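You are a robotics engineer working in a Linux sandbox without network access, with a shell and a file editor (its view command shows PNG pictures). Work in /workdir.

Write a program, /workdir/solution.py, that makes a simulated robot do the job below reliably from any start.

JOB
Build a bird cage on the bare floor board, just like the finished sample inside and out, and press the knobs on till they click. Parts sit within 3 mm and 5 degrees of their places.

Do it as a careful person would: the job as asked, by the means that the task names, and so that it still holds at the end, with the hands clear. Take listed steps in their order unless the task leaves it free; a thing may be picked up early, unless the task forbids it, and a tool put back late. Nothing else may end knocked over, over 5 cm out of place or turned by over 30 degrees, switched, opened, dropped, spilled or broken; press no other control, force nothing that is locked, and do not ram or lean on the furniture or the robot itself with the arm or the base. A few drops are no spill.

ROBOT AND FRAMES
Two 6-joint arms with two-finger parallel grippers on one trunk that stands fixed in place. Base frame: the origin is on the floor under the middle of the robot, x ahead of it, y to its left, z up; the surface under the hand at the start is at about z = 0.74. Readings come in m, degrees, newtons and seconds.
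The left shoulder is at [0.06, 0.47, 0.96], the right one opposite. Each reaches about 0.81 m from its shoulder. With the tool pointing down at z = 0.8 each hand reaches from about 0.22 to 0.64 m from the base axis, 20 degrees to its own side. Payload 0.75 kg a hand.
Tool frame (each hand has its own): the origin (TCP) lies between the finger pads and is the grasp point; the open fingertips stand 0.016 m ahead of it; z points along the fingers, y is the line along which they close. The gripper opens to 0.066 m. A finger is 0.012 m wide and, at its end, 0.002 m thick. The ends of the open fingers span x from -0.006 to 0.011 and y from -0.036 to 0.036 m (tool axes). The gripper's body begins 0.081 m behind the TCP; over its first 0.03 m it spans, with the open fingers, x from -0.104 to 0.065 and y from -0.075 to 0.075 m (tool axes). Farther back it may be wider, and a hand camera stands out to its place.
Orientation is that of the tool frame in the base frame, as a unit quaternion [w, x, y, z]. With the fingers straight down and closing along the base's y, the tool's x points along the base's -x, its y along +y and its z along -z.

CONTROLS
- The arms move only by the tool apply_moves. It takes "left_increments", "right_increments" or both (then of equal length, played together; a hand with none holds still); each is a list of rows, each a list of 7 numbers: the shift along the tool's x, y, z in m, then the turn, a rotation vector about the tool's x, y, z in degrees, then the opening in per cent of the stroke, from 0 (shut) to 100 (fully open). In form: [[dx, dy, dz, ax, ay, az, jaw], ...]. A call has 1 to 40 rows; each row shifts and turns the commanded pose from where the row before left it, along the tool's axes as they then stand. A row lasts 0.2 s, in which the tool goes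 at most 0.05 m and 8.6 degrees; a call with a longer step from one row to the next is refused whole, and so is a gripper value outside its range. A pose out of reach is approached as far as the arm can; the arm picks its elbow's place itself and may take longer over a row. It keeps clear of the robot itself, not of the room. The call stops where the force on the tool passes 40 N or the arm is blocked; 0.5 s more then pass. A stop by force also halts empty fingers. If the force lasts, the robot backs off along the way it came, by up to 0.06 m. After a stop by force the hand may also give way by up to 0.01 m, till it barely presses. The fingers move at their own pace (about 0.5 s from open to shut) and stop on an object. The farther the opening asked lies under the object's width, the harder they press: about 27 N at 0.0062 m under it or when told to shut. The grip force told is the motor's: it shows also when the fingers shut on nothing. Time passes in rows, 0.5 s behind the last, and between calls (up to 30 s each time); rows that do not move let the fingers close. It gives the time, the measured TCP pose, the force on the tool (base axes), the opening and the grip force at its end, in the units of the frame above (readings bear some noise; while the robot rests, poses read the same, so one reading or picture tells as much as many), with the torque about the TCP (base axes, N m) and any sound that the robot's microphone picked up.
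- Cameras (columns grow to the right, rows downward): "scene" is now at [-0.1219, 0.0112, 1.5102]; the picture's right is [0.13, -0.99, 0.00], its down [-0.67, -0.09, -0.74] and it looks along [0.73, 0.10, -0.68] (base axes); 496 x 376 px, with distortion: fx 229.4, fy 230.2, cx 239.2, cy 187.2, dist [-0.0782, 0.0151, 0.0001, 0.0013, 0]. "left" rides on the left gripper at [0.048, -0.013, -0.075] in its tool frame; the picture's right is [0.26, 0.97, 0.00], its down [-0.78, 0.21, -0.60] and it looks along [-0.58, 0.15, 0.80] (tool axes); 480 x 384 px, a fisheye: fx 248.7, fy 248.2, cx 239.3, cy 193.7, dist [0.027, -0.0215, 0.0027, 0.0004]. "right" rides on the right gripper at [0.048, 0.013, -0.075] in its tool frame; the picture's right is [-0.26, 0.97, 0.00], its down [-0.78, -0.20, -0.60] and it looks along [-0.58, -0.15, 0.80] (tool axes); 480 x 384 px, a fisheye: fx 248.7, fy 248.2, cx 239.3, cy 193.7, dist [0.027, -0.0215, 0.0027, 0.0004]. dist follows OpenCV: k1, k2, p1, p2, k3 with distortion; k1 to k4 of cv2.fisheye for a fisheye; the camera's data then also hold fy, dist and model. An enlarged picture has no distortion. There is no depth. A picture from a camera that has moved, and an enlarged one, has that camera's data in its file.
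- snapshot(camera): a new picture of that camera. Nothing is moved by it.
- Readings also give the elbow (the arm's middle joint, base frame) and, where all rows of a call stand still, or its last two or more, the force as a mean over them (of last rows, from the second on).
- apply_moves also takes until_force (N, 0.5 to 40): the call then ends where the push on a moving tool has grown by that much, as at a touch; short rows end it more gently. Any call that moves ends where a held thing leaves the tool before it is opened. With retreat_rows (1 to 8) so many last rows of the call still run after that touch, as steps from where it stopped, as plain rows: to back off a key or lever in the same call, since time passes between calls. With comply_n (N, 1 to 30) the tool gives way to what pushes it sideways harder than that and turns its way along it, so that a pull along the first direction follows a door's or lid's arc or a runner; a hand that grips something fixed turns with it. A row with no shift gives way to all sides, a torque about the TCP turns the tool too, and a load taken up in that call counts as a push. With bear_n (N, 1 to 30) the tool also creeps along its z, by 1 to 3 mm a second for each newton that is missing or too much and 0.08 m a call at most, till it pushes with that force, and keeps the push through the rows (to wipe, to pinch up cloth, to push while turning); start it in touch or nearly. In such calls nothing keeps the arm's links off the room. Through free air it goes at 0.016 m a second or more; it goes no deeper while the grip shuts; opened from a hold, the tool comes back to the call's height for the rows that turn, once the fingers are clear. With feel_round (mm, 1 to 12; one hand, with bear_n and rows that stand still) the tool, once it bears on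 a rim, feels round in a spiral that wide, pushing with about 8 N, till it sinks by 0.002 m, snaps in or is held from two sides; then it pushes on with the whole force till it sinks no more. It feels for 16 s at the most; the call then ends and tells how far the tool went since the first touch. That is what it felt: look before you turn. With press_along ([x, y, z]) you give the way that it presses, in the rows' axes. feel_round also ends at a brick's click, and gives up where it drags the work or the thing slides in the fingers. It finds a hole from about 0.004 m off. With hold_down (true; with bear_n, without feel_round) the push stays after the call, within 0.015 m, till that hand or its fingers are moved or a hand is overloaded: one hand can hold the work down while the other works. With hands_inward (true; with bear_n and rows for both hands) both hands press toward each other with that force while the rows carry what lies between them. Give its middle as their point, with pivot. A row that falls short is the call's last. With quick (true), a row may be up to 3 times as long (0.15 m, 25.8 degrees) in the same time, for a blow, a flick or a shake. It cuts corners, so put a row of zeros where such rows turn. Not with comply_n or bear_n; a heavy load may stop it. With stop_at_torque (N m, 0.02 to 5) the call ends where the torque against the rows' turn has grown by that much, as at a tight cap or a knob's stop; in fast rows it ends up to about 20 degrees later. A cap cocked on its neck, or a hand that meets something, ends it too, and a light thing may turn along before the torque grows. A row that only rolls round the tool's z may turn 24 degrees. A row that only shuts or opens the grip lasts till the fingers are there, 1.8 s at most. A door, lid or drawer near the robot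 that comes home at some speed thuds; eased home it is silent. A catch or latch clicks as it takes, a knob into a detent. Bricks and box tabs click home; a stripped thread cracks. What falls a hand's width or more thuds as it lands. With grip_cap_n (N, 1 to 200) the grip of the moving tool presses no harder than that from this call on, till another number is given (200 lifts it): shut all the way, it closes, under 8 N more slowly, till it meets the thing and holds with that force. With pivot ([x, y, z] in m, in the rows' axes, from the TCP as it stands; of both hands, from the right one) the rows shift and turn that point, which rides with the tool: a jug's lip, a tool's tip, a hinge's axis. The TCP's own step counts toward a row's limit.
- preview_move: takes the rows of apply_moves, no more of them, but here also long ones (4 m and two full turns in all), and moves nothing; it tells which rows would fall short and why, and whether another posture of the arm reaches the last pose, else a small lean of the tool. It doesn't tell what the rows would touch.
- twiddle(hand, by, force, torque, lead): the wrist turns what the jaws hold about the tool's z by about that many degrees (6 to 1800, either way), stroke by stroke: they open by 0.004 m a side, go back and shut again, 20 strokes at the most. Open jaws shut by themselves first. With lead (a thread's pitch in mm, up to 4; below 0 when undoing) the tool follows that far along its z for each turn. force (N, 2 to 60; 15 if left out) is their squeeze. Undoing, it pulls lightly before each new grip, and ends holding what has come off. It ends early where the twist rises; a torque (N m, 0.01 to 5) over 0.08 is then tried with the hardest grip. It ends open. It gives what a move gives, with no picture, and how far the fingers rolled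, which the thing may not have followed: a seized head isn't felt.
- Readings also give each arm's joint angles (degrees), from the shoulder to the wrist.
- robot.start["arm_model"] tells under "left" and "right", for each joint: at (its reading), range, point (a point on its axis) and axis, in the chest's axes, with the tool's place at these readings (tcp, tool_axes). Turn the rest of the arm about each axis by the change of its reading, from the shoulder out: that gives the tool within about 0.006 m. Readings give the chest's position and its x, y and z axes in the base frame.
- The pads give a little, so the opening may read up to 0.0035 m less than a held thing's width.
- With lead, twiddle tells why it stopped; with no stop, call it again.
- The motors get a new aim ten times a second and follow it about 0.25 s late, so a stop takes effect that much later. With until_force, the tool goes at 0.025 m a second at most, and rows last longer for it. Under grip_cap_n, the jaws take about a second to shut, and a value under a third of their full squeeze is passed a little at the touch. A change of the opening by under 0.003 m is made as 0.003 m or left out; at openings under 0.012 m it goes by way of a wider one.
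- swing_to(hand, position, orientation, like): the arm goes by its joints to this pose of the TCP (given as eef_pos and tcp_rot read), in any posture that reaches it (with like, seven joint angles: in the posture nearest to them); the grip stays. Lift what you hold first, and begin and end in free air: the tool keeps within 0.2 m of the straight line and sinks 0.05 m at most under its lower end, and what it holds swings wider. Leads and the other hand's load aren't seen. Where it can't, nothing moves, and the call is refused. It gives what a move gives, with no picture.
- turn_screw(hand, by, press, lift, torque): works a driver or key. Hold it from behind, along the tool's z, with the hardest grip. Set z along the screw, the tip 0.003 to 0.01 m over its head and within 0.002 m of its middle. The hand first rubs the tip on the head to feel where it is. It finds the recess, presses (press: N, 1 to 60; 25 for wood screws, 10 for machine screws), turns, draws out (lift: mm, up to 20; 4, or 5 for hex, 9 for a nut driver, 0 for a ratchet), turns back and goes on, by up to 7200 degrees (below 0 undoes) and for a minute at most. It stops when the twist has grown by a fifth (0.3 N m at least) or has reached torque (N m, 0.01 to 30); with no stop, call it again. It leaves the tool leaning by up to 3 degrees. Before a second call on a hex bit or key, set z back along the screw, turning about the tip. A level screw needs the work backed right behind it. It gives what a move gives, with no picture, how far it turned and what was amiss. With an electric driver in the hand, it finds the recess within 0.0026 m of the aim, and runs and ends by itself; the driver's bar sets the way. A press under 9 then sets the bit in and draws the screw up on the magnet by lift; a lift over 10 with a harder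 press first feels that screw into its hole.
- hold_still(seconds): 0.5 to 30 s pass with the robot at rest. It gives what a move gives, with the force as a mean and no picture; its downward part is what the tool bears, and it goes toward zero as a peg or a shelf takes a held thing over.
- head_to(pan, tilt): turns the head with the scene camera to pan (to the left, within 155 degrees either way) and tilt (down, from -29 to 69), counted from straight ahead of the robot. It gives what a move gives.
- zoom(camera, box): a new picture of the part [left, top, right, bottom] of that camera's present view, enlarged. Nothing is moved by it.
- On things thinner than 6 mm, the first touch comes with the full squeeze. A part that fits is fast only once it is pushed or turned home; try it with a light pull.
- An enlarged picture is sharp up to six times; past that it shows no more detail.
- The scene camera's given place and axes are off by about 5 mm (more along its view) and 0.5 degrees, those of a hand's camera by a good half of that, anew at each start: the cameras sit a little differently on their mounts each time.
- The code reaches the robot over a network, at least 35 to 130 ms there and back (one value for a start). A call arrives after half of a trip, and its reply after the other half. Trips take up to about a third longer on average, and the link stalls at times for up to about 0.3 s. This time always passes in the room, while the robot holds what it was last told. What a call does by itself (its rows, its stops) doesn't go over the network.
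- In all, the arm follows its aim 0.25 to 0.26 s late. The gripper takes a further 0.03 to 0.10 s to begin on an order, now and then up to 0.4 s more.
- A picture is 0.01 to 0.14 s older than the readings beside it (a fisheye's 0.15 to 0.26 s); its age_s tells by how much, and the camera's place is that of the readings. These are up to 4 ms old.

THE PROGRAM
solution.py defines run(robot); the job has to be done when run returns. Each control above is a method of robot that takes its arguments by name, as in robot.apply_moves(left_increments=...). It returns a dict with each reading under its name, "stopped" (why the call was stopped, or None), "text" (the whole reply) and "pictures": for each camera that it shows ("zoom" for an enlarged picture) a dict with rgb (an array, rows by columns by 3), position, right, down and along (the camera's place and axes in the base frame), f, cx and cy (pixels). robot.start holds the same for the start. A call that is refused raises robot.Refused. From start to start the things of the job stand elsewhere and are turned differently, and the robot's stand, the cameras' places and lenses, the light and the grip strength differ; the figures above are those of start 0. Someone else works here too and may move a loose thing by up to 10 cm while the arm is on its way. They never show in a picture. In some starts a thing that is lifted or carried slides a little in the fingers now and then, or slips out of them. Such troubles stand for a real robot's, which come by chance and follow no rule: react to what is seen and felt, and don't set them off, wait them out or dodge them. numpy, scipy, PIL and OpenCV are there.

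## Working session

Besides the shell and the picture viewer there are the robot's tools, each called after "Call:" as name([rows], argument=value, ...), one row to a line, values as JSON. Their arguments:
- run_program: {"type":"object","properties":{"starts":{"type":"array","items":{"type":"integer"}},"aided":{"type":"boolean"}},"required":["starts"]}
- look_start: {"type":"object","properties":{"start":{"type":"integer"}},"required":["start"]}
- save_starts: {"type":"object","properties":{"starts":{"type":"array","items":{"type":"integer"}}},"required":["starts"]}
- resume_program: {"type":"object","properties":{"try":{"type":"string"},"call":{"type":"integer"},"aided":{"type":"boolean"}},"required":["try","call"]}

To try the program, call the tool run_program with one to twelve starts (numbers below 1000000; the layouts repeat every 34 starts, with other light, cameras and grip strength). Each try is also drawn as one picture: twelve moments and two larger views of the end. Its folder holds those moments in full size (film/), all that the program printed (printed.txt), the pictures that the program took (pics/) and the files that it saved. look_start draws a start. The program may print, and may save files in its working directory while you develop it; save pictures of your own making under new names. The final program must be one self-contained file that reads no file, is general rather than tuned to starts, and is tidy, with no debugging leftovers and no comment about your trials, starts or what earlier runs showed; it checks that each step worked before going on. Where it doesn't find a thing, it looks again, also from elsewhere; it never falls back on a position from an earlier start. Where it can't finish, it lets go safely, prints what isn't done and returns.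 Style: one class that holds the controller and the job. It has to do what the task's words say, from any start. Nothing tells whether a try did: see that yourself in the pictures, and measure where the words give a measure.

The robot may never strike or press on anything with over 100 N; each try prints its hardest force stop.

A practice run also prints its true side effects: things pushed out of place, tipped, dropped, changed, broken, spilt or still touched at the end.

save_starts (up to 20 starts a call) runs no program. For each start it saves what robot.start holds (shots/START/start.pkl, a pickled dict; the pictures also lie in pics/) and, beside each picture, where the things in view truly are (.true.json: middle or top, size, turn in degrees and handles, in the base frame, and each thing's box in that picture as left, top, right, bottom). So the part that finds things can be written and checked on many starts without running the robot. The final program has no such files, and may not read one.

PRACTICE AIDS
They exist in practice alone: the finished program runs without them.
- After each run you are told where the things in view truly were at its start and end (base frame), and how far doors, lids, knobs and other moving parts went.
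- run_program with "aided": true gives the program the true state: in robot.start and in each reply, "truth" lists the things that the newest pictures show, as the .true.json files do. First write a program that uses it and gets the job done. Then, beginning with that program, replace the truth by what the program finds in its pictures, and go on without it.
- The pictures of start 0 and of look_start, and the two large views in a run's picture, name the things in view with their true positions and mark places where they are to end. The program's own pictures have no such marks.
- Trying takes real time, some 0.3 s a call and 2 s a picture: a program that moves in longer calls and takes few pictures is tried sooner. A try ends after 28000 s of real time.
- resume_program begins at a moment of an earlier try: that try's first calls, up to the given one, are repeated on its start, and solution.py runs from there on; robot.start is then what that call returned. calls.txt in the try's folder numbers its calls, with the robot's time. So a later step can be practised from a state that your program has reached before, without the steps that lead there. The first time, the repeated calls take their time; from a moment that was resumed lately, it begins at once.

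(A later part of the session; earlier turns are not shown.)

```bash
cd /workdir && cat src/c_vision.py
```

```text
# ---------------------------------------------------------------- fitting shapes to pictures

# Each stuff's hue as (log red/green, log blue/green): over-exposed, pale and deep, and the leeway round these.
HUES = {GREEN: ([(-0.10, -0.12), (-0.17, -0.19), (-0.25, -0.27)], 0.045),
        BROWN: ([(0.17, -0.27), (0.27, -0.17), (0.66, -0.68)], 0.07),
        PALE: ([(-0.02, -0.25), (0.17, -0.40), (0.22, -0.65)], 0.07),
        RED: ([(0.35, -0.11), (0.72, -0.14), (1.08, -0.28)], 0.10),
        TEAL: ([(-0.25, -0.06), (-0.45, -0.09), (-0.70, -0.10)], 0.07),
        DARK: ([(-0.04, -0.10), (-0.04, -0.10), (-0.04, 0.04)], 0.09)}
TABLE_HUE = np.array([-0.20, -0.22])


def hue_distances():
    """A table of how many leeways each hue lies from each stuff, for plain and for over-exposed pixels."""
    grid = np.stack(np.meshgrid(*[np.arange(-128, 128) / 80] * 2, indexing="ij"), -1)
    table = np.zeros((2, 256, 256, 8), np.float32)
    for stuff, (corners, leeway) in HUES.items():
        washed, plain = [np.linalg.norm(grid[:, :, None] - np.linspace(a, b, 16), axis=-1).min(-1) / leeway
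                         for a, b in zip(corners, corners[1:])]
        table[0, ..., stuff], table[1, ..., stuff] = plain, np.minimum(plain, washed)
    return table


HUE_DISTANCES = hue_distances()


def lens_pose(lens):
    axes = Rotation.from_matrix(np.array([lens["right"], lens["down"], lens["along"]], float).T)
    return pose(lens["position"], axes.as_matrix())


def project(lens, points):
    """Pixels of points that are given in the camera's frame."""
    x, y, z = np.atleast_2d(points).T
    k = lens.get("dist")
    if lens.get("model") == "fisheye":
        r = np.hypot(x, y) + 1e-12
        t = np.arctan2(r, z)
        gain = t * (1 + k[0] * t ** 2 + k[1] * t ** 4 + k[2] * t ** 6 + k[3] * t ** 8) / r
        x, y = x * gain, y * gain
    else:
        x, y = x / np.maximum(z, 1e-3), y / np.maximum(z, 1e-3)
        if lens.get("model") == "radial":
            r = x * x + y * y
            gain = 1 + k[0] * r + k[1] * r * r
            x, y = (x * gain + 2 * k[2] * x * y + k[3] * (r + 2 * x * x),
                    y * gain + k[2] * (r + 2 * y * y) + 2 * k[3] * x * y)
    return np.stack([lens["f"] * x + lens["cx"], lens.get("fy", lens["f"]) * y + lens["cy"]], 1)


def sight_lines(view, uv):
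    """The rays through pixels, in the base frame."""
    lens = view.lens
    matrix = np.array([[lens["f"], 0, lens["cx"]], [0, lens.get("fy", lens["f"]), lens["cy"]], [0, 0, 1]])
    undo = cv2.fisheye.undistortPoints if lens.get("model") == "fisheye" else cv2.undistortPoints
    plain = undo(np.asarray(uv, float).reshape(-1, 1, 2), matrix, np.array(lens.get("dist", np.zeros(4)), float))
    return unit(np.c_[plain.reshape(-1, 2), np.ones(len(plain))]) @ world(view.camera)[:3, :3].T


def pixels(view, points):
    return project(view.lens, apply(inv(world(view.camera)), np.atleast_2d(points)))


def hues(colours):
    logs = np.log(colours + 4.0)
    return logs[..., [0, 2]] - logs[..., 1:2]


def likeness(colours, tint):
    """How well each colour goes with each stuff, from 0 to 1, along a new last axis."""
    level = colours.max(-1)
    index = np.clip(np.rint((hues(colours) - tint) * 80) + 128, 0, 255).astype(int)
    far = HUE_DISTANCES[(level > 235).astype(int), index[..., 0], index[..., 1]] / (0.9 + 12 / (level[..., None] + 8))
    like = 1 / (1 + np.square(far * far / 4))
    like[..., DARK] *= level < 150
    return like


def colour_cast(view):
    """How the table's hue in a picture differs from the usual one; None if too little of it shows."""
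    colours = cv2.blur(view.rgb, (5, 5))[2::6, 2::6]
    rows, columns = np.indices(colours.shape[:2]) * 6 + 2
    rays, eye = sight_lines(view, np.c_[columns.ravel(), rows.ravel()]), world(view.camera)[:3, 3]
    spots = eye + rays * ((TABLE_Z - eye[2]) / np.minimum(rays[:, 2:], -0.01))
    colours = colours.reshape(-1, 3)
    hue = hues(colours)
    table = (np.abs(spots[:, 0] - 0.55) < 0.25) & (np.abs(spots[:, 1]) < 0.5) & (np.abs(colours[:, 1] - 140) < 90)
    table &= (hue[:, 0] < -0.04) & (hue[:, 1] < -0.08) & (hue.sum(1) < -0.24) & (hue.sum(1) > -0.65)
    return np.median(hue[table], 0) - TABLE_HUE if table.sum() > 100 else None


def table_edge(view):
    """The table's front edge, as the line that gives x from y."""
    xs, ys = np.arange(0.17, 0.6, 0.003), np.arange(-0.36, 0.4, 0.008)
    spots = np.array([(x, y, TABLE_Z - 0.025) for y in ys for x in xs])
    uv = pixels(view, spots).reshape(len(ys), len(xs), 2).astype(np.float32)
    green = likeness(cv2.remap(view.rgb, uv, None, cv2.INTER_LINEAR), view.camera.tint)[..., GREEN] > 0.4
    fronts = xs[ndimage.binary_opening(green, np.ones((3, 5))).argmax(1)]
    half = len(ys) // 2
    slope = np.median((fronts[-half:] - fronts[:half]) / (ys[-half:] - ys[:half]))
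    return np.poly1d([slope, np.median(fronts - slope * ys)])


def cast(things, eye, rays):
    """What rays from the eye meet first: depth, stuff, tone, normal and the thing's number."""
    depth = np.where(rays[:, 2] < -0.05, (TABLE_Z - eye[2]) / np.minimum(rays[:, 2], -0.05), 9.0) + 0.02
    stuff, tone = np.full(len(rays), ANY), np.ones(len(rays))
    normal, owner = np.tile(UP, (len(rays), 1)), np.full(len(rays), -1)
    for number, thing in enumerate(things):
        T = world(thing)
        start, ways = (eye - T[:3, 3]) @ T[:3, :3], rays @ T[:3, :3]
        for part in thing.shape.pieces:
            towards = part.middle - start
            outside = towards @ towards - part.half @ part.half
            near = ways @ towards > (np.sqrt(outside) if outside > 0 else -9)
            near = np.flatnonzero(near & (owner == number) if part.cut else near)
            if not len(near):
                continue
            slope = ways[near] @ part.planes[:, :3].T + 1e-15
            reach = -(part.planes[:, :3] @ start + part.planes[:, 3]) / slope
            ins, outs = np.where(slope < 0, reach, -np.inf), np.where(slope > 0, reach, np.inf)
            enter, leave = ins.max(1), outs.min(1)
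            if part.cut:
                hit = (enter < depth[near] + 1e-6) & (depth[near] < leave)
                found, faces = leave[hit], -part.planes[outs[hit].argmin(1), :3]
            else:
                hit = (enter < leave) & (enter > 0) & (enter < depth[near])
                found, faces = enter[hit], part.planes[ins[hit].argmax(1), :3]
            hit = near[hit]
            depth[hit], normal[hit], owner[hit] = found, faces @ T[:3, :3].T, number
            stuff[hit], tone[hit] = part.stuff, part.tone
    return SimpleNamespace(depth=depth, stuff=stuff, tone=tone * (1 + 0.25 * normal[:, 2]), normal=normal, owner=owner)


def outline(view, thing, gap):
    """Points along a thing's edges that face the camera, some pixels apart, with the edges' directions."""
    T = world(thing)
    eye = apply(inv(T), world(view.camera)[:3, 3])
    ends = []
    for part in thing.shape.pieces:
        a, b, first, second = part.edges.transpose(1, 0, 2)
        facing = [np.sum(n * (eye - a), 1) > 0 for n in (first, second)]
        sharp = (np.sum(first * second, 1) < 0.8) & (part.stuff != DARK)
        shows = sharp if part.cut else (facing[0] != facing[1]) | (sharp & facing[0])
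        ends.append(part.edges[shows & (part.stuff != ROUGH), :2])
    a, b = np.concatenate(ends).transpose(1, 0, 2)
    ray = (a + b) / 2 - eye
    span = np.minimum(length(np.cross(b - a, ray)) / np.sum(ray * ray, 1) * view.lens["f"], 1500)
    total = np.cumsum(span)
    along = np.arange(gap / 2, span.sum(), gap)
    edge = np.searchsorted(total, along)
    part = (total[edge] - along) / span[edge]
    return apply(T, a[edge] + (b - a)[edge] * part[:, None]), unit(b - a)[edge] @ T[:3, :3].T


def in_picture(view, points, margin=4):
    eye = world(view.camera)
    uv = pixels(view, points)
    inside = np.all((uv > margin) & (uv < np.array(view.rgb.shape[1::-1]) - 1 - margin), 1)
    return inside & (unit(points - eye[:3, 3]) @ eye[:3, 2] > 0.5)


def edge_marks(view, things, targets, most=600):
    """The targets' edge points that ought to show in the picture, with the stuff on either side of each."""
    eye = world(view.camera)[:3, 3]
    found = []
    for number, thing in enumerate(targets):
        points, ways = outline(view, thing, 3.0)
        keep = np.flatnonzero(in_picture(view, points)) if len(points) else np.zeros(0, int)
        keep = keep[::1 + len(keep) // most]
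        found.append((points[keep], ways[keep], np.full(len(keep), number)))
    points, ways, target = map(np.concatenate, zip(*found))
    if not len(points):
        return None
    depth, across, uv = length(points - eye), unit(np.cross(points - eye, ways)), pixels(view, points)
    tangent = unit(pixels(view, points + 1e-5 * ways) - uv)
    normal = tangent[:, ::-1] * (1, -1)
    gain = np.sum((pixels(view, points + 1e-5 * across) - uv) * normal, 1) / 1e-5
    step = across / np.where(np.abs(gain) < 1, 1, gain)[:, None]
    beside = np.concatenate([points - 1.5 * step, points + 1.5 * step, points - 1e-5 * across, points + 1e-5 * across])
    hits = cast(things, eye, unit(beside - eye))
    left, right, inner, outer = [SimpleNamespace(**{key: value[k * len(points):(k + 1) * len(points)]
                                                    for key, value in vars(hits).items()}) for k in range(4)]
    seen = (np.abs(inner.depth - depth) < 0.0015) | (np.abs(outer.depth - depth) < 0.0015)
    seen &= np.minimum(inner.depth, outer.depth) > depth - 0.0015
    same, contrast = left.stuff == right.stuff, np.log(right.tone / left.tone)
    seen &= ~same | (np.sum(left.normal * right.normal, 1) < 0.8) | (np.abs(contrast) > 0.2) \
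        | (np.abs(left.depth - right.depth) > 0.02)
    seen &= np.minimum(left.stuff, right.stuff) < DARK
    for side in (left, right):
        seen &= (side.stuff != ROUGH) | (side.depth > depth + 0.01)
    if not seen.any():
        return None
    sides = np.stack([left.stuff, right.stuff])[:, seen] % ROUGH
    sides[(sides == TEAL) & (sides[::-1] == BROWN)] = ANY  # the glossy cup mirrors the board
    return SimpleNamespace(view=view, points=points[seen], push=(across * gain[:, None])[seen], uv=uv[seen],
                           tangent=tangent[seen], normal=normal[seen], target=target[seen], contrast=contrast[seen],
                           sides=sides)


def find_edges(marks, reach):
    """Score each pixel within reach across each mark as the edge that the mark stands for."""
    view, rows = marks.view, np.arange(len(marks.uv))
    offsets = np.arange(-reach - 3, reach + 4)
    line = marks.uv[:, None] + offsets[:, None] * marks.normal[:, None]
    profile = sum(cv2.remap(view.rgb, (line + k * marks.tangent[:, None]).astype(np.float32), None, cv2.INTER_LINEAR,
                            borderMode=cv2.BORDER_REPLICATE) for k in (-1.3, 0, 1.3)) / 3
    change = (profile[:, 2:] - profile[:, :-2]) / (profile[:, 2:] + profile[:, :-2] + 50).mean(2, keepdims=True)
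    light = change.mean(2)
    strength = np.sqrt(light ** 2 + 3 * change.var(2))
    before, peak, after = strength[:, 1:-3], strength[:, 2:-2], strength[:, 3:-1]
    score = np.clip((peak - 0.012) / (peak + 0.03), 0, 1) * (peak >= before) * (peak > after)
    like, same = likeness(profile, view.camera.tint), (marks.sides[0] == marks.sides[1])[:, None]
    for own, rival, window in ((*marks.sides, slice(1, -5)), (*marks.sides[::-1], slice(5, -1))):
        unlike = 1 - np.where(rival == DARK, 0.5, 0.8)[:, None] * like[rows, :, rival] * ~same
        score *= np.where((own == ANY)[:, None], unlike, like[rows, :, own])[:, window]
    wrong_way = (light[:, 2:-2] * marks.contrast[:, None] < 0) & (np.abs(marks.contrast[:, None]) > 0.25)
    marks.score = score * np.where(same, np.where(wrong_way, 0.15, 0.6), 1.0)
    marks.place = offsets[3:-3] + 0.5 * (after - before) / np.maximum(2 * peak - after - before, 1e-6) * (score > 0)


def sensitivity(belief, marks, targets):
    """Pixels that each mark moves across its edge for each of the belief's entries."""
    rates = np.hstack([marks.push, np.cross(marks.points, marks.push)])
    out, camera = np.zeros((len(rates), len(belief.cov))), leverage(belief, marks.view.camera)
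    for number, thing in enumerate(targets):
        out[marks.target == number] = rates[marks.target == number] @ (leverage(belief, thing) - camera)
    return out


def best_guess(J, score, chance):
    """The step, within the deviations, that lays most marks on edges: a narrowing random search."""
    reach = score.shape[1] // 2
    pick = chance.permutation(len(J))[:350]
    J, score = J[pick], score[pick]
    size, axes = np.linalg.svd(J / np.sqrt(len(J)), full_matrices=False)[1:]
    axes, size = axes[size > 0.5][:9].T, size[size > 0.5][:9]
    if not len(size):
        return np.zeros(J.shape[1])
    moves, rows = (J @ axes).astype(np.float32), np.arange(len(J)) * (2 * reach + 3)
    tries, blur = 1.3 * chance.standard_normal((2500, len(size))), max(size.max() / 4, 1.0)
    tries[0] = 0
    while True:
        width = int(2 * blur)
        kernel = -0.5 * (np.arange(-width, width + 1)[None] / blur) ** 2
        field = np.exp(ndimage.grey_dilation(np.log(score + 1e-4), structure=kernel, mode="constant", cval=-9))
        field = np.pad(field, ((0, 0), (1, 1))).ravel()
        at = np.clip(np.rint(tries.astype(np.float32) @ moves.T).astype(int) + reach + 1, 0, 2 * reach + 2)
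        best = tries[np.argsort(0.002 * np.sum(tries ** 2, 1) - field[rows + at].mean(1))[:25]]
        if blur <= 0.8:
            return axes @ best[0]
        jitter = chance.standard_normal((1000, len(size))) * np.minimum(blur / size, 0.7)
        tries = np.vstack([best, np.tile(best, (40, 1)) + jitter * chance.uniform(0.2, 1, (1000, 1))])
        blur = max(blur * 0.65, 0.8)


def shares(marks, targets):
    """Weights that keep one target in one picture from counting for more than some dozens of marks."""
    group = np.concatenate([k * len(targets) + m.target for k, m in enumerate(marks)])
    return np.minimum(1, 40 / np.bincount(group)[group])


def fit(belief, views, things, targets):
    """Update the belief so that the targets' edges lie on those in the pictures; tell how well each one matches."""
    values, axes = np.linalg.eigh(belief.cov)
    root = (axes * np.sqrt(np.abs(values)))[:, values > 1e-13]
    starts = remember(belief)[0]
    past, information = np.zeros(root.shape[1]), np.eye(root.shape[1])
    for stage, blurs in (("search", (1.5, 1.0)), ("wide", (2.5, 1.8, 1.2, 1.0)), ("close", (1.0, 0.8, 0.7, 0.7))):
        marks = [m for m in (edge_marks(view, things, targets) for view in views) if m]
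        if not marks:
            break
        J = np.vstack([sensitivity(belief, m, targets) for m in marks]) @ root
        reach = {"wide": 7, "close": 4}.get(stage) or int(np.clip(3 * np.percentile(length(J), 85), 5, 90))
        for m in marks:
            find_edges(m, reach)
        score, place = np.vstack([m.score for m in marks]), np.vstack([m.place for m in marks])
        step = best_guess(J, score, np.random.default_rng(0)) if stage == "search" else np.zeros(len(past))
        share, rows = shares(marks, targets), np.arange(len(J))
        for blur in blurs:
            nearness = score * np.exp(-0.5 * ((place - (J @ step)[:, None]) / blur) ** 2)
            chosen = nearness.argmax(1)
            weight = nearness[rows, chosen] * share / blur ** 2
            information = J.T @ (J * weight[:, None]) + np.eye(len(past))
            step = np.linalg.solve(information, J.T @ (weight * place[rows, chosen]) - past)
        past = past + step
        for (thing, start), twist in zip(starts, (root @ past).reshape(-1, 6)):
            thing.local = start @ pose(twist[:3], rot(twist[3:]))
    belief.cov = root @ np.linalg.solve(information, root.T)
    hits, target = np.zeros(0), np.zeros(0, int)
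    if marks:
        hits = np.any((score > 0.1) & (np.abs(place - (J @ step)[:, None]) < 1.2), 1)
        target = np.concatenate([m.target for m in marks])
    return SimpleNamespace(match={t.name: hits[target == k].sum() / (np.sum(target == k) + 3) for k, t in enumerate(targets)},
                           count={t.name: np.sum(target == k) for k, t in enumerate(targets)},
                           overall=hits.sum() / (len(hits) + 10), strain=float(length(past)))


def unexplained(view, things):
    """The picture's likeness to each stuff, but for what the known things and the robot cover."""
    rows, columns = np.indices(view.rgb[::3, ::3].shape[:2]) * 3 + 1
    rays = sight_lines(view, np.c_[columns.ravel(), rows.ravel()])
    stuff = cast(things, world(view.camera)[:3, 3], rays).stuff.reshape(rows.shape)
    like = likeness(cv2.blur(view.rgb, (2, 2)), view.camera.tint)
    for kind in (BROWN, PALE, RED, TEAL):
        known = np.kron(ndimage.binary_dilation(stuff == kind), np.ones((3, 3), bool))
        like[..., kind] *= 1 - 0.8 * known[:like.shape[0], :like.shape[1]]
    return like


def likely_poses(view, like, group, rest, region, chance, count=4):
    """Poses on the table, the likeliest first, in which a group of things falls on pixels of its own colours.

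    The group rides on its first thing, which rests in the given way; region holds the limits of x and y.
    """
    parts = [(part, rest @ inv(world(group[0])) @ world(thing)) for thing in group for part in thing.shape.pieces
             if not part.cut and part.stuff != ROUGH]
    areas = np.array([part.area for part, _ in parts])
    drawn = [parts[k] for k in chance.choice(len(parts), 160, p=areas / areas.sum())]
    points = np.array([apply(T, chance.dirichlet(np.full(len(part.points), 0.25)) @ part.points) for part, T in drawn])
    stuff = np.array([part.stuff for part, _ in drawn])
    main = np.bincount(stuff).argmax()
    rows, columns = np.nonzero(like[..., main] > 0.5)
    if not len(rows):
        return []
    eye, size = world(view.camera), np.ptp(points, axis=0).max()
    pick, anchor = chance.integers(len(rows), size=20000), points[chance.choice(np.flatnonzero(stuff == main), 20000)]
    rays = sight_lines(view, np.c_[columns[pick], rows[pick]])
    spots = eye[:3, 3] + rays * (anchor[:, 2:] - eye[2, 3]) / np.minimum(rays[:, 2:], -0.01)
    turn = chance.uniform(-np.pi, np.pi, len(pick))
    place = spots[:, :2] @ (1, 1j) - np.exp(1j * turn) * (anchor[:, :2] @ (1, 1j))
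    tries = np.c_[place.real, place.imag, turn]
    tries = tries[np.all((tries[:, :2] > region[0]) & (tries[:, :2] < region[1]), 1)][:4000]
    for blur in (0.05, 0.025, 0.012, 0.006):
        if not len(tries):
            return []
        level = tries[:, :1] + 1j * tries[:, 1:2] + np.exp(1j * tries[:, 2:]) * (points[:, :2] @ (1, 1j))
        uv = pixels(view, np.c_[level.real.ravel(), level.imag.ravel(), np.tile(points[:, 2], len(tries))])
        spread = max(blur * size * view.lens["f"] / np.median(length(spots - eye[:3, 3])), 0.5)
        field = np.pad(cv2.GaussianBlur(like, (0, 0), spread), ((1, 1), (1, 1), (0, 0)))
        u, v = np.clip(np.rint(uv + 1), 0, np.array(field.shape[1::-1]) - 1).astype(int).T
        worth = field[v, u, np.tile(stuff, len(tries))].reshape(len(tries), -1).mean(1)
        best = []
        while len(best) < 3 * count and worth.max() > 0.15:
            best.append(tries[worth.argmax()])
            apart = tries - best[-1]
            worth[(length(apart[:, :2]) < 0.15 * size + 0.01) & (np.cos(apart[:, 2]) > (0.85 if size > 0.05 else -2))] = 0
        best = np.reshape(best, (-1, 3))
        jitter = chance.standard_normal((100 * len(best), 3)) * (size, size, 2) * 1.2 * blur
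        tries = np.vstack([best, np.tile(best, (100, 1)) + jitter])
    return [flat(x, y, 0, turn / DEG) @ rest for x, y, turn in best[:count]]
```

```bash
cd /workdir && cat src/d_arm.py src/d_grips.py src/e_move.py
```

```text
# ---------------------------------------------------------------- the arms' kinematics

JOINT_AXES = (2, 1, 1, 2, 1, 2)
LINKS = (shift(), shift(), shift(0.06, 0, 0.3), shift(0, 0, 0.2), shift(0, 0, 0.1), shift())
LINK_KINDS = (None, "upper arm", "forearm", "wrist", "knuckle", None)
TOOL = shift(0, 0, 0.2)
JOINT_LIMITS = np.array([(-175, -104, 2, -175, -105, -175), (175, 70, 178, 175, 126, 175)])
JOINT_DOUBT = (0.7, 0.6, 0.7, 2.2, 1.7, 4.0)
JOINT_SWEEP = np.array([0.55, 0.55, 0.45, 0.25, 0.3, 0.15]) * DEG  # about how far a degree moves the hand and its load
STROKE = 0.066
# Each link's mass (kg) and where it lies.
MASSES = ((0, (0, 0, 0)), (0.8, (0.02, 0, 0.2)), (0.32, (0, 0, 0.1)), (0.41, (0, 0, 0.05)), (0.12, (0, 0, 0.045)),
          (0.85, (-0.015, 0, 0.1)))
# Degrees that each joint gives per N m, and that it trails by friction without load and per N m.
SOFTNESS = np.array([(0.15, 0.15, 0.11, 0.4, 0.4, 0.4), (0.12, 0.2, 0.15, 0.2, 0.13, 0.22), (0, 0.08, 0.07, 0, 0.3, 0)])


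def chain(shoulder, joints):
    """The poses of the six links and the tool, along the third axis from the end."""
    joints, T, out = np.asarray(joints, float), shoulder, []
    for k, (link, axis) in enumerate(zip(LINKS, JOINT_AXES)):
        T = T @ link @ about(axis, joints[..., k])
        out.append(T)
    return np.stack(out + [T @ TOOL], -3)


def joint_rates(links, point):
    """How a turn of each joint by one radian moves the point (rows 0 to 2) and turns it (rows 3 to 5)."""
    axes = np.array([links[k, :3, axis] for k, axis in enumerate(JOINT_AXES)])
    return np.hstack([np.cross(axes, point - links[:6, :3, 3]), axes]).T


def gravity_torques(links):
    torques = np.zeros(6)
    for k, (mass, place) in enumerate(MASSES):
        torques[:k + 1] -= 9.81 * mass * joint_rates(links, apply(links[k], place))[2, :k + 1]
    return torques


def postures(shoulder, tools):
    """Both sets of joint angles, with the elbow up, for each tool pose; NaN where it is out of reach."""
    T = inv(shoulder) @ tools
    wrist = T[..., :3, 3] - TOOL[2, 3] * T[..., :3, 2]
    upper, lean = np.hypot(0.06, 0.3), np.arctan2(0.06, 0.3)
    cosine = (np.sum(wrist * wrist, -1) - upper ** 2 - 0.09) / (0.6 * upper)
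    bend = np.where(np.abs(cosine) < 1, np.arccos(np.clip(cosine, -1, 1)), np.nan)
    waist = np.arctan2(wrist[..., 1], wrist[..., 0]) / DEG
    lift = (np.arctan2(length(wrist[..., :2]), wrist[..., 2]) - lean
            - np.arctan2(0.3 * np.sin(bend), upper + 0.3 * np.cos(bend))) / DEG
    elbow = (bend + lean) / DEG
    M = about(1, -lift - elbow) @ about(2, -waist) @ T
    return np.stack([np.stack([waist, lift, elbow, np.arctan2(s * M[..., 1, 2], s * M[..., 0, 2]) / DEG,
                               s * np.arccos(np.clip(M[..., 2, 2], -1, 1)) / DEG,
                               np.arctan2(s * M[..., 2, 1], -s * M[..., 2, 0]) / DEG], -1) for s in (1, -1)], -2)


def awkwardness(joints):
    """Small for an easy posture, growing toward a stretched arm, a straight wrist and the joints' ends."""
    room = np.minimum(joints - JOINT_LIMITS[0], JOINT_LIMITS[1] - joints).min(-1)
    elbow, wrist = joints[..., 2], np.abs(joints[..., 4])
    cost = (np.maximum(55 - elbow, 0) / 20) ** 2 + (np.maximum(30 - wrist, 0) / 15) ** 2 \
        + (np.maximum(20 - room, 0) / 12) ** 2 + (joints[..., 3] / 120) ** 2 + (joints[..., 5] / 300) ** 2 \
        + 0.7 * (joints[..., 4] < 0)
    return np.where((room > 4) & (elbow > 23) & (wrist > 7), cost, np.inf)


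def boxes_of(things, base=None):
    """The poses and half sizes of the things' boxes, in the base frame or as seen from the given pose."""
    if not things:
        return np.zeros((0, 4, 4)), np.zeros((0, 3))
    poses = np.concatenate([world(thing) @ thing.shape.middles for thing in things])
    return poses if base is None else inv(base) @ poses, np.concatenate([thing.shape.halves for thing in things])


def swept(thing, poses):
    """The boxes of a thing in all of the poses."""
    return np.concatenate([T @ thing.shape.middles for T in poses]), np.tile(thing.shape.halves, (len(poses), 1))


def least_gaps(poses, halves, obstacles, table=True, enough=0.04):
    """For each row of box poses, the least gap to the obstacles' boxes and to the table."""
    gaps = np.full(len(poses), enough)
    if table:
        gaps = np.minimum(gaps, (poses[..., 2, 3] - np.sum(np.abs(poses[..., 2, :3]) * halves, -1)).min(1) - TABLE_Z)
    middles, radii = poses[..., :3, 3], length(halves) + enough
    pairs = [np.zeros((0, 3), int)]
    for k, (T, half) in enumerate(zip(*obstacles)):
        near = np.argwhere(length(np.maximum(np.abs((middles - T[:3, 3]) @ T[:3, :3]) - half, 0)) < radii)
        pairs.append(np.c_[near, np.full(len(near), k)])
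    row, box, other = np.concatenate(pairs).T
    if len(row):
        np.minimum.at(gaps, row, box_gaps(poses[row, box], halves[box], obstacles[0][other], obstacles[1][other]))
    return gaps


def nearness(nodes, spot):
    """A cost for the straight way between each two nodes that grows as it passes near a blocked spot."""
    products = (nodes - spot) @ (nodes - spot).T
    squares = np.diag(products)[:, None]
    spans, ahead = squares + squares.T - 2 * products + 1e-9, squares - products
    part = np.clip(ahead / spans, 0, 1)
    return 0.1 * np.exp(-(squares - 2 * part * ahead + part * part * spans) / 0.08 ** 2)


# ---------------------------------------------------------------- how each thing is held

PINCH = np.array([0.0028, 0, 0.0055])  # the middle of the pads in the tool's frame
BACK_OFF, HOVER = 0.045, 0.012


def handling(kind, width, spare, depth, points, azimuths, tilts, cost, shallow=0, squeeze=200, lift=30, upright=np.eye(4)):
    """A thing's grips: at points, closing across each azimuth, leaning by each tilt, and either way round.

    In mm: its width there, how much wider the jaws open, how deep it goes into its place, and how much nearer to the
    fingertips than usual it is held.
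    """
    options = list(itertools.product(points, azimuths, tilts, (0, 180)))
    tools = np.array([pose(np.multiply(point, MM)) @ upright @ about(2, azimuth) @ about(1, 180 - tilt) @ about(2, roll)
                      @ pose(-PINCH - UP * shallow * MM) for point, azimuth, tilt, roll in options])
    own = SHAPES[kind].middles, SHAPES[kind].halves
    free = least_gaps(tools[:, None] @ SHAPES["hand"].middles, SHAPES["hand"].halves, own, table=False) > 0.006
    free &= [tilt > 0 or roll == 0 for _, _, tilt, roll in options]
    costs = np.array([cost(point, azimuth, tilt) for point, azimuth, tilt, _ in options])
    return SimpleNamespace(width=width * MM, opening=(width + spare) * MM, squeeze=squeeze, depth=depth * MM,
                           lift=lift * MM, tools=tools[free], costs=costs[free])


def cheapest(plans):
    return min(plans, key=lambda plan: plan.cost, default=SimpleNamespace(cost=np.inf))


def leaning(best, leeway):
    return lambda point, azimuth, tilt: ((tilt - best) / leeway) ** 2


def wall_handling(kind, offsets):
    return handling(kind, 6, 18, POST_HEIGHT, [(x, 0, 141) for x in offsets], (0, 180), range(0, 71, 10),
                    lambda point, azimuth, tilt: (point[0] / 55) ** 2 + (tilt / 70) ** 2, lift=36)


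ALL_ROUND = range(0, 360, 15)
HANDLING = {
    "perch": handling("perch", 11, 22, TENON, [(0, 0, 56)], (90, 270), range(0, 76, 15), leaning(0, 90)),
    "cup": handling("cup", 38, 22, RECESS_DEPTH, [(0, 0, 26)], ALL_ROUND, range(0, 61, 15), leaning(0, 60), squeeze=10),
    "post": handling("post", 20, 16, TENON, [(0, 0, 132), (0, 0, 105)], range(0, 360, 90), range(15, 91, 15),
                     leaning(40, 80)),
    "short wall": wall_handling("short wall", range(-40, 41, 20)),
    "long wall": wall_handling("long wall", range(-75, 76, 25)),
    "door wall": wall_handling("door wall", range(-75, 76, 25)),
    "roof": handling("roof", 23, 24, PEG_TOP - POST_HEIGHT, [(0, 0, 27)], ALL_ROUND, range(0, 61, 15), leaning(0, 60)),
    "knob": handling("knob", 21, 20, 16, [(0, 0, 13)], (0, 180), range(0, 121, 10), leaning(45, 80), shallow=5),
    # A knob that is only to be laid down elsewhere may be taken any way.
    "lying knob": handling("knob", 26, 22, 0, [(0, 0, 13)], ALL_ROUND, range(0, 71, 14), shallow=5, upright=about(1, -90),
                           cost=lambda point, azimuth, tilt: (tilt / 80) ** 2 + abs(wrap(azimuth, 180)) / 60),
    # The board is dragged by the strip beside the cup's recess, or else by fingers that spread in the recess.
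    "board": handling("board", 55, 10, 0, [(97.5, 0, 0)], (90, 270), range(0, 51, 10), leaning(0, 40), shallow=2.5),
    "hooked board": handling("board", 30, -24, 0, [(*RECESS, -3)], ALL_ROUND, range(0, 46, 15), shallow=6,
                             cost=lambda point, azimuth, tilt: 4 + (tilt / 35) ** 2),
    "wall rack": handling("wall rack", 16, 20, 0, [(x, y, 16) for x in (-45, 45) for y in (-115, -70, -35, 0)], (90, 270),
                          range(0, 61, 15), leaning(15, 60))}
STAGES = (("cup",), ("post", "perch"), ("short wall", "door wall", "long wall"), ("roof",), ("knob",))


# ---------------------------------------------------------------- the robot at its job

class CageBuilder:
    """Controls the arms and the cameras, and builds the cage. A step that fails raises RuntimeError."""

    def __init__(self, robot):
        self.robot = robot
        self.chance = np.random.default_rng(0)
        self.belief = SimpleNamespace(frames=[], cov=np.zeros((0, 0)))
        self.arms = [self.new_arm("left", -1), self.new_arm("right", 1)]
        self.read(robot.start)
        for arm in self.arms:
            arm.camera = self.new_camera(arm.name, robot.start["pictures"][arm.name], arm.tool)
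            arm.bracket = arm.camera.local.copy()
            loosen(self.belief, arm.camera, 5, 0.3)
        self.head = self.edge = self.site = None
        self.things = [frame("platform", kind="platform")]  # those whose places are known
        self.kit = []
        self.board = self.new_group("board", "board")
        self.sample = self.new_group("board", "sample", DESIGN)
        self.racks = [self.new_group(kind, kind, RACKED[kind]) for kind in RACKED]
        for name in ("roof", "cup", "knob 1", "knob 2", "knob 3", "knob 4"):
            self.new_group(name.split()[0], name)
        self.parts = [thing for thing in self.kit if thing.kind in {kind for kind, *_ in DESIGN}
                      and thing.parent is not self.sample]
        for part in self.parts:
            if part.parent:
                self.seat(part, part.parent, world(part))
        self.places = [frame(kind, flat(*np.multiply(place, MM), yaw), self.board, kind) for kind, place, yaw, _ in DESIGN]
        for place, (*_, symmetry) in zip(self.places, DESIGN):
            place.symmetry, place.part = symmetry, None

    def new_arm(self, name, side):
        arm = SimpleNamespace(name=name, side=side, signs=np.array([side, 1, 1, side, 1, side]), seats=[], links=[],
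                              mount=shift(0.06, -0.47 * side, 0.96), jaw=100.0, squeeze=200, aim=None,
                              adrift=True, held=None, visited=[],
                              lag=np.tile([0.0, 1.0, 1.0], (6, 1)), lag_cov=np.tile(np.diag([0.003, 0.03, 0.06]), (6, 1, 1)))
        arm.shoulder = link = frame(name + " shoulder", arm.mount)
        loosen(self.belief, link, 4, 0.35)
        for k, (axis, kind, deviation) in enumerate(zip(JOINT_AXES, LINK_KINDS, JOINT_DOUBT)):
            arm.seats.append(frame(f"{name} joint {k}", parent=link))
            link = frame(f"{name} link {k}", parent=arm.seats[-1], kind=kind)
            loosen(self.belief, link, 0, deviation * np.eye(3)[axis])
            arm.links.append(link)
        arm.tool = frame(name + " hand", TOOL, link, "hand")
        loosen(self.belief, arm.tool, 0.3, 0.06)
        arm.fingers = [frame(f"{name} finger {s}", parent=arm.tool, kind=f"finger {s}") for s in (1, -1)]
        arm.body = [link for link in arm.links if link.shape] + [arm.tool] + arm.fingers
        return arm

    def new_camera(self, name, lens, parent=None):
        camera = frame(name, parent=parent)
        put(camera, lens_pose(lens))
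        camera.lens, camera.tint, camera.tints = lens, np.zeros(2), []
        self.view_of(camera, lens)
        return camera

    def new_group(self, kind, name, riders=()):
        """A thing that rests on the table, with others that ride on it; its place is still unknown."""
        lead = frame(name, RESTS[kind], kind=kind)
        self.kit += [lead] + [frame(f"{sort} {k + 1} of the {name}", flat(*np.multiply(place, MM), yaw), lead, sort)
                              for k, (sort, place, yaw, *_) in enumerate(riders)]
        return lead

    def group_of(self, lead):
        return [lead] + [thing for thing in self.kit if thing is not lead and rides_on(thing, lead)]

    def other(self, arm):
        return self.arms[arm is self.arms[0]]

    # ------------------------------------------------------------ readings

    def call(self, control, **arguments):
        reply = getattr(self.robot, control)(**arguments)
        if "left_eef_pos" in reply:
            self.read(reply)
        return reply

    def read(self, reply):
        for arm in self.arms:
            arm.joints = np.delete(reply[arm.name + "_joint angles"], 2) * arm.signs
            turn = Rotation.from_quat(np.roll(reply[arm.name + "_tcp_rot"], -1)).as_matrix()
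            self.refine_joints(arm, pose(reply[arm.name + "_eef_pos"], turn), 0.05)
            arm.width = reply[arm.name + "_gripper_width"]
            for finger, side in zip(arm.fingers, (1, -1)):
                finger.local = shift(0, side * arm.width / 2)

    @staticmethod
    def refine_joints(arm, tool, degrees):
        """Make the rounded joint readings agree with a reading of the tool's pose that is good to so many degrees."""
        links = chain(arm.mount, arm.joints)
        weight = 1 / np.repeat([0.1 * MM, degrees * DEG], 3)
        rates = joint_rates(links, tool[:3, 3]) * DEG * weight[:, None]
        arm.joints = arm.joints + np.linalg.solve(rates.T @ rates + np.eye(6) / 0.04 ** 2,
                                                  rates.T @ (weight * difference(tool, links[6])))
        for seat, link, axis, angle in zip(arm.seats, LINKS, JOINT_AXES, arm.joints):
            seat.local = link @ about(axis, angle)

    @staticmethod
    def offsets(arm):
        """How far the joints truly stand from their readings."""
        return rotvec(np.array([link.local for link in arm.links]))[np.arange(6), JOINT_AXES] / DEG

    def links_at(self, arm, joints):
        return chain(world(arm.shoulder), joints + self.offsets(arm))

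    def joints_for(self, arm, tools):
        return wrap(postures(world(arm.shoulder), tools) - self.offsets(arm))

    # ------------------------------------------------------------ room to move

    def obstacles(self, arm, but=(), other_arm=True):
        things = self.things + (self.other(arm).body if other_arm else [])
        return boxes_of([thing for thing in things if thing is not arm.held and thing not in but])

    def gaps(self, arm, joints, obstacles, width=None, enough=0.04):
        """The least gap round the arm and its hand for each set of joint angles."""
        links = self.links_at(arm, joints)
        width = np.broadcast_to(max(arm.width, arm.jaw * STROKE / 100) if width is None else width, len(links))
        carriers = [links[:, k] for k, kind in enumerate(LINK_KINDS) if kind] + [links[:, 6]]
        for side in (1, -1):
            carriers.append(links[:, 6].copy())
            carriers[-1][:, :3, 3] += side * width[:, None] / 2 * links[:, 6, :3, 1]
        poses = np.concatenate([T[:, None] @ part.shape.middles for T, part in zip(carriers, arm.body)], 1)
        return least_gaps(poses, np.concatenate([part.shape.halves for part in arm.body]), obstacles, True, enough)

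    def loaded_gaps(self, arm, joints, obstacles):
        gaps = self.gaps(arm, joints, obstacles)
        if arm.held:
            poses = self.links_at(arm, joints)[:, 6:] @ arm.held.local @ arm.held.shape.middles
            gaps = np.minimum(gaps, least_gaps(poses, arm.held.shape.halves, obstacles))
        return gaps

    def exits(self, arm, joints):
        """Joint angles that lead up and out of a posture."""
        T = self.links_at(arm, joints)[6]
        tools = [shift(z=up) @ T @ shift(z=-back) for up in (0.03, 0.07, 0.12, 0.18, 0.25) for back in (0, 0.06)]
        lifted = self.joints_for(arm, np.array(tools))[:, int(joints[4] < 0)]
        raised = joints - np.outer((8, 16, 24, 34), (0, 1, -0.5, 0, 0, 0))
        return np.vstack([lifted[np.isfinite(awkwardness(lifted))], raised])

    def route(self, arm, goal, margin=0.02):
        """Joint angles to pass through on a free way to the goal, from a random road map that is checked lazily."""
        obstacles, ends = self.obstacles(arm), np.array([arm.joints, goal])
        end_gaps = self.loaded_gaps(arm, ends, obstacles)
        ups = self.links_at(arm, ends)[:, 6, 2, :3]

        def free(joints):
            away = length((joints[:, None] - ends) * JOINT_SWEEP)
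            need = np.minimum(margin, (np.minimum(end_gaps - 0.003, end_gaps / 2) + 0.08 * np.maximum(away - 0.03, 0)).min(1))
            tools = self.links_at(arm, joints)[:, 6]
            level = (tools[:, 2, :3] @ ups.T).max(1) > (0.7 * ups[0] @ ups[1] if arm.held else 0)
            return (self.loaded_gaps(arm, joints, obstacles) >= need) & level & (tools[:, 0, 3] > 0.12)

        exits = [self.exits(arm, joints) for joints in ends]
        nodes, blocked, clear = ends, {}, set()
        for count, spread in ((0, 0), (40, 0.3), (80, 0.7), (120, 1.4)):
            first, last = [side[self.chance.integers(len(side), size=count)] for side in exits]
            more = first + np.clip(self.chance.uniform(-0.3, 1.3, (count, 1)), 0, 1) * (last - first)
            more += spread * self.chance.uniform(0, 1, (count, 1)) * (
                self.chance.standard_normal((count, 6)) * (18, 16, 22, 14, 16, 16) + (0, -16, 6, 0, 0, 0))
            more = np.vstack([more, *exits]) if count and len(nodes) == 2 else more
            more = more[np.isfinite(awkwardness(more))]
            nodes = np.vstack([nodes, more[free(more)]]) if len(more) else nodes
            spans = length((nodes[:, None] - nodes) * JOINT_SWEEP)
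            cost = spans + 0.06 + sum(nearness(nodes * JOINT_SWEEP, spot * JOINT_SWEEP) for spot in blocked.values())
            for _ in range(1 + count // 2):
                for i, j in blocked:
                    cost[i, j] = cost[j, i] = 0
                before, way = dijkstra(cost, indices=1, return_predecessors=True)[1], [0]
                if before[0] < 0:
                    break
                while way[-1] != 1:
                    way.append(before[way[-1]])
                for i, j in zip(way, way[1:]):
                    if (i, j) not in clear:
                        steps = np.linspace(nodes[i], nodes[j], 3 + int(spans[i, j] / 0.012))
                        hits = steps[~free(steps)]
                        if len(hits):
                            blocked[i, j] = hits[len(hits) // 2]
                            cost += nearness(nodes * JOINT_SWEEP, blocked[i, j] * JOINT_SWEEP)
                            break
                        clear.add((i, j))
                else:
                    return nodes[way]
        return None

    # ------------------------------------------------------------ moving

    def paced(self, arm, knots, pace):
        """Joint angles for each row along the knots, easing in and out; a pace of 1 is about 0.15 m/s."""
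        tools = self.links_at(arm, knots)[:, 6]
        turns = length(rotvec(inv(tools[:-1]) @ tools[1:])) / DEG
        steps = np.max([length(np.diff(tools[:, :3, 3], axis=0)) / 0.03, turns / 5.5,
                        np.abs(np.diff(knots, axis=0)).max(1) / 7], axis=0)
        total = np.r_[0, np.cumsum(steps + 1e-9)]
        count = int(1.2 * total[-1] / pace) + 2
        speed = np.minimum(np.minimum(np.arange(count) + 1, count - np.arange(count) - 0.5), 3.5)
        return np.stack([np.interp(np.cumsum(speed) / speed.sum() * total[-1], total, q) for q in knots.T], 1)

    @staticmethod
    def lag_terms(arm, joints, direction, force):
        """The parts of each joint's lag behind its command: a constant, its give under load, and its friction."""
        links = chain(arm.mount, joints)
        torques = gravity_torques(links) - np.asarray(force) @ joint_rates(links, links[6, :3, 3])[:3]
        band = SOFTNESS[1] + SOFTNESS[2] * np.abs(torques)
        return np.stack([np.ones(6), SOFTNESS[0] * torques, -direction * band], 1)

    def drive(self, arm, path, force=(0, 0, 0), touching=False):
        """Command joint angles row by row, ahead of them by their lag; with a force, so that the tool pushes so."""
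        rows, steps = [], np.diff(np.vstack([arm.joints, path]), axis=0)
        ahead = np.cumsum(np.abs(steps), 0)[-1] > 0.025
        for k, (joints, step) in enumerate(zip(path, steps)):
            terms = self.lag_terms(arm, joints, np.sign(step) * ahead, np.multiply(force, (k + 1) / len(path)))
            command = joints - np.sum(terms * arm.lag, 1)
            start, goal = arm.aim, chain(arm.mount, command)[6]
            twist = difference(goal, start)
            count = 1 + int(max(length(twist[:3]) / 0.049, length(twist[3:]) / DEG / 8.4))
            for part in np.arange(1, count + 1) / count:
                row = inv(arm.aim) @ between(start, goal, part)
                rows.append([*row[:3, 3].tolist(), *(rotvec(row) / DEG).tolist(), arm.jaw])
                arm.aim = arm.aim @ row
        reply = self.send(arm, rows)
        if not touching and np.abs(arm.joints - path[-1]).max() < 1:
            self.learn_lag(arm, terms, arm.joints - command, np.abs(steps[-4:].sum(0)) > 0.3)
        return reply

    def send(self, arm, rows, **options):
        """Run rows; after a stop the commanded pose is no longer known well."""
        sounds = ""
        for first in range(0, len(rows), 40):
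            reply = self.call("apply_moves", **{arm.name + "_increments": rows[first:first + 40]}, **options)
            sounds += reply["text"]
            if reply["stopped"]:
                arm.aim, arm.adrift = chain(arm.mount, arm.joints)[6], True
                break
        loosen(self.belief, arm.tool, 0.08, 0.02)
        return SimpleNamespace(stopped=reply["stopped"], text=sounds)

    @staticmethod
    def learn_lag(arm, terms, lags, moved):
        for k in np.flatnonzero(moved):
            spread = arm.lag_cov[k] @ terms[k]
            gain = spread / (terms[k] @ spread + 0.13 ** 2)
            arm.lag[k] += gain * np.clip(lags[k] - terms[k] @ arm.lag[k], -0.4, 0.4)
            arm.lag_cov[k] += np.eye(3) * 2e-5 - np.outer(gain, spread)

    def swing(self, arm, joints):
        """Go to joint angles by the robot's own joint move, after which the commanded pose is known."""
        T = chain(arm.mount, joints)[6]
        turn = np.roll(Rotation.from_matrix(T[:3, :3]).as_quat(), 1)
        try:
            self.call("swing_to", hand=arm.name, position=T[:3, 3].tolist(), orientation=turn.tolist(),
                      like=np.insert(joints * arm.signs, 2, 0).tolist())
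        except self.robot.Refused as refusal:
            raise RuntimeError(f"the {arm.name} arm can't swing: {refusal}") from refusal
        arm.aim, arm.adrift = T, False

    def travel(self, arm, goal):
        """Go through free air to the joint angles."""
        for _ in range(3):
            if arm.adrift and self.loaded_gaps(arm, arm.joints[None], self.obstacles(arm))[0] > 0.02:
                self.swing(arm, arm.joints)
            way = self.route(arm, goal)
            if way is None and not self.parked(self.other(arm)) and not self.other(arm).held:
                self.park(self.other(arm))
                way = self.route(arm, goal)
            if way is None:
                way = self.route(arm, goal, 0.008)
            if way is None:
                raise RuntimeError(f"the {arm.name} arm finds no free way")
            legs = [self.paced(arm, np.linspace(a, b, 12), 0.8 if arm.held else 1.2) for a, b in zip(way, way[1:])]
            self.drive(arm, np.vstack(legs))
            arm.tool.local = TOOL.copy()
            loosen(self.belief, arm.tool, 0.3, 0.06, afresh=True)
            if np.abs(arm.joints - goal).max() < 3 and not arm.adrift:
                return
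            arm.adrift = True
        raise RuntimeError(f"the {arm.name} arm doesn't get to its goal")

    def line(self, arm, *goals):
        """Joint angles that take the tool along straight lines through the poses; None if it can't go so."""
        tools = [world(arm.tool)]
        for goal in goals:
            start, twist = tools[-1], difference(goal, tools[-1])
            count = 1 + int(length(twist[:3]) / 0.008 + length(twist[3:]) / DEG / 3)
            tools += [between(start, goal, part) for part in np.arange(1, count + 1) / count]
        knots = self.joints_for(arm, np.array(tools) @ inv(arm.tool.local) @ TOOL)[:, int(arm.joints[4] < 0)]
        knots[0] = arm.joints
        inside = np.all((knots > JOINT_LIMITS[0] + 1) & (knots < JOINT_LIMITS[1] - 1))
        return knots if inside and np.abs(np.diff(knots, axis=0)).max() < 20 else None

    def slide(self, arm, *goals, pace=0.4, **how):
        knots = self.line(arm, *goals)
        if knots is None:
            raise RuntimeError(f"the {arm.name} arm can't move straight there")
        return self.drive(arm, self.paced(arm, knots, pace), **how)

    def set_jaws(self, arm, width, squeeze=None):
        """Open or shut the fingers to a width, pressing no harder than the squeeze."""
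        arm.jaw = float(np.clip(100 * width / STROKE, 0, 100))
        options = {} if squeeze in (None, arm.squeeze) else {"grip_cap_n": squeeze}
        arm.squeeze = squeeze or arm.squeeze
        return self.send(arm, [[0.0] * 6 + [arm.jaw]] * 3, **options)

    @staticmethod
    def parking(arm):
        return np.array([-8.0 * arm.side, -25, 100, 0, 95, 0])

    def parked(self, arm):
        return np.abs(arm.joints - self.parking(arm)).max() < 4

    def park(self, arm):
        if not self.parked(arm):
            self.travel(arm, self.parking(arm))
```

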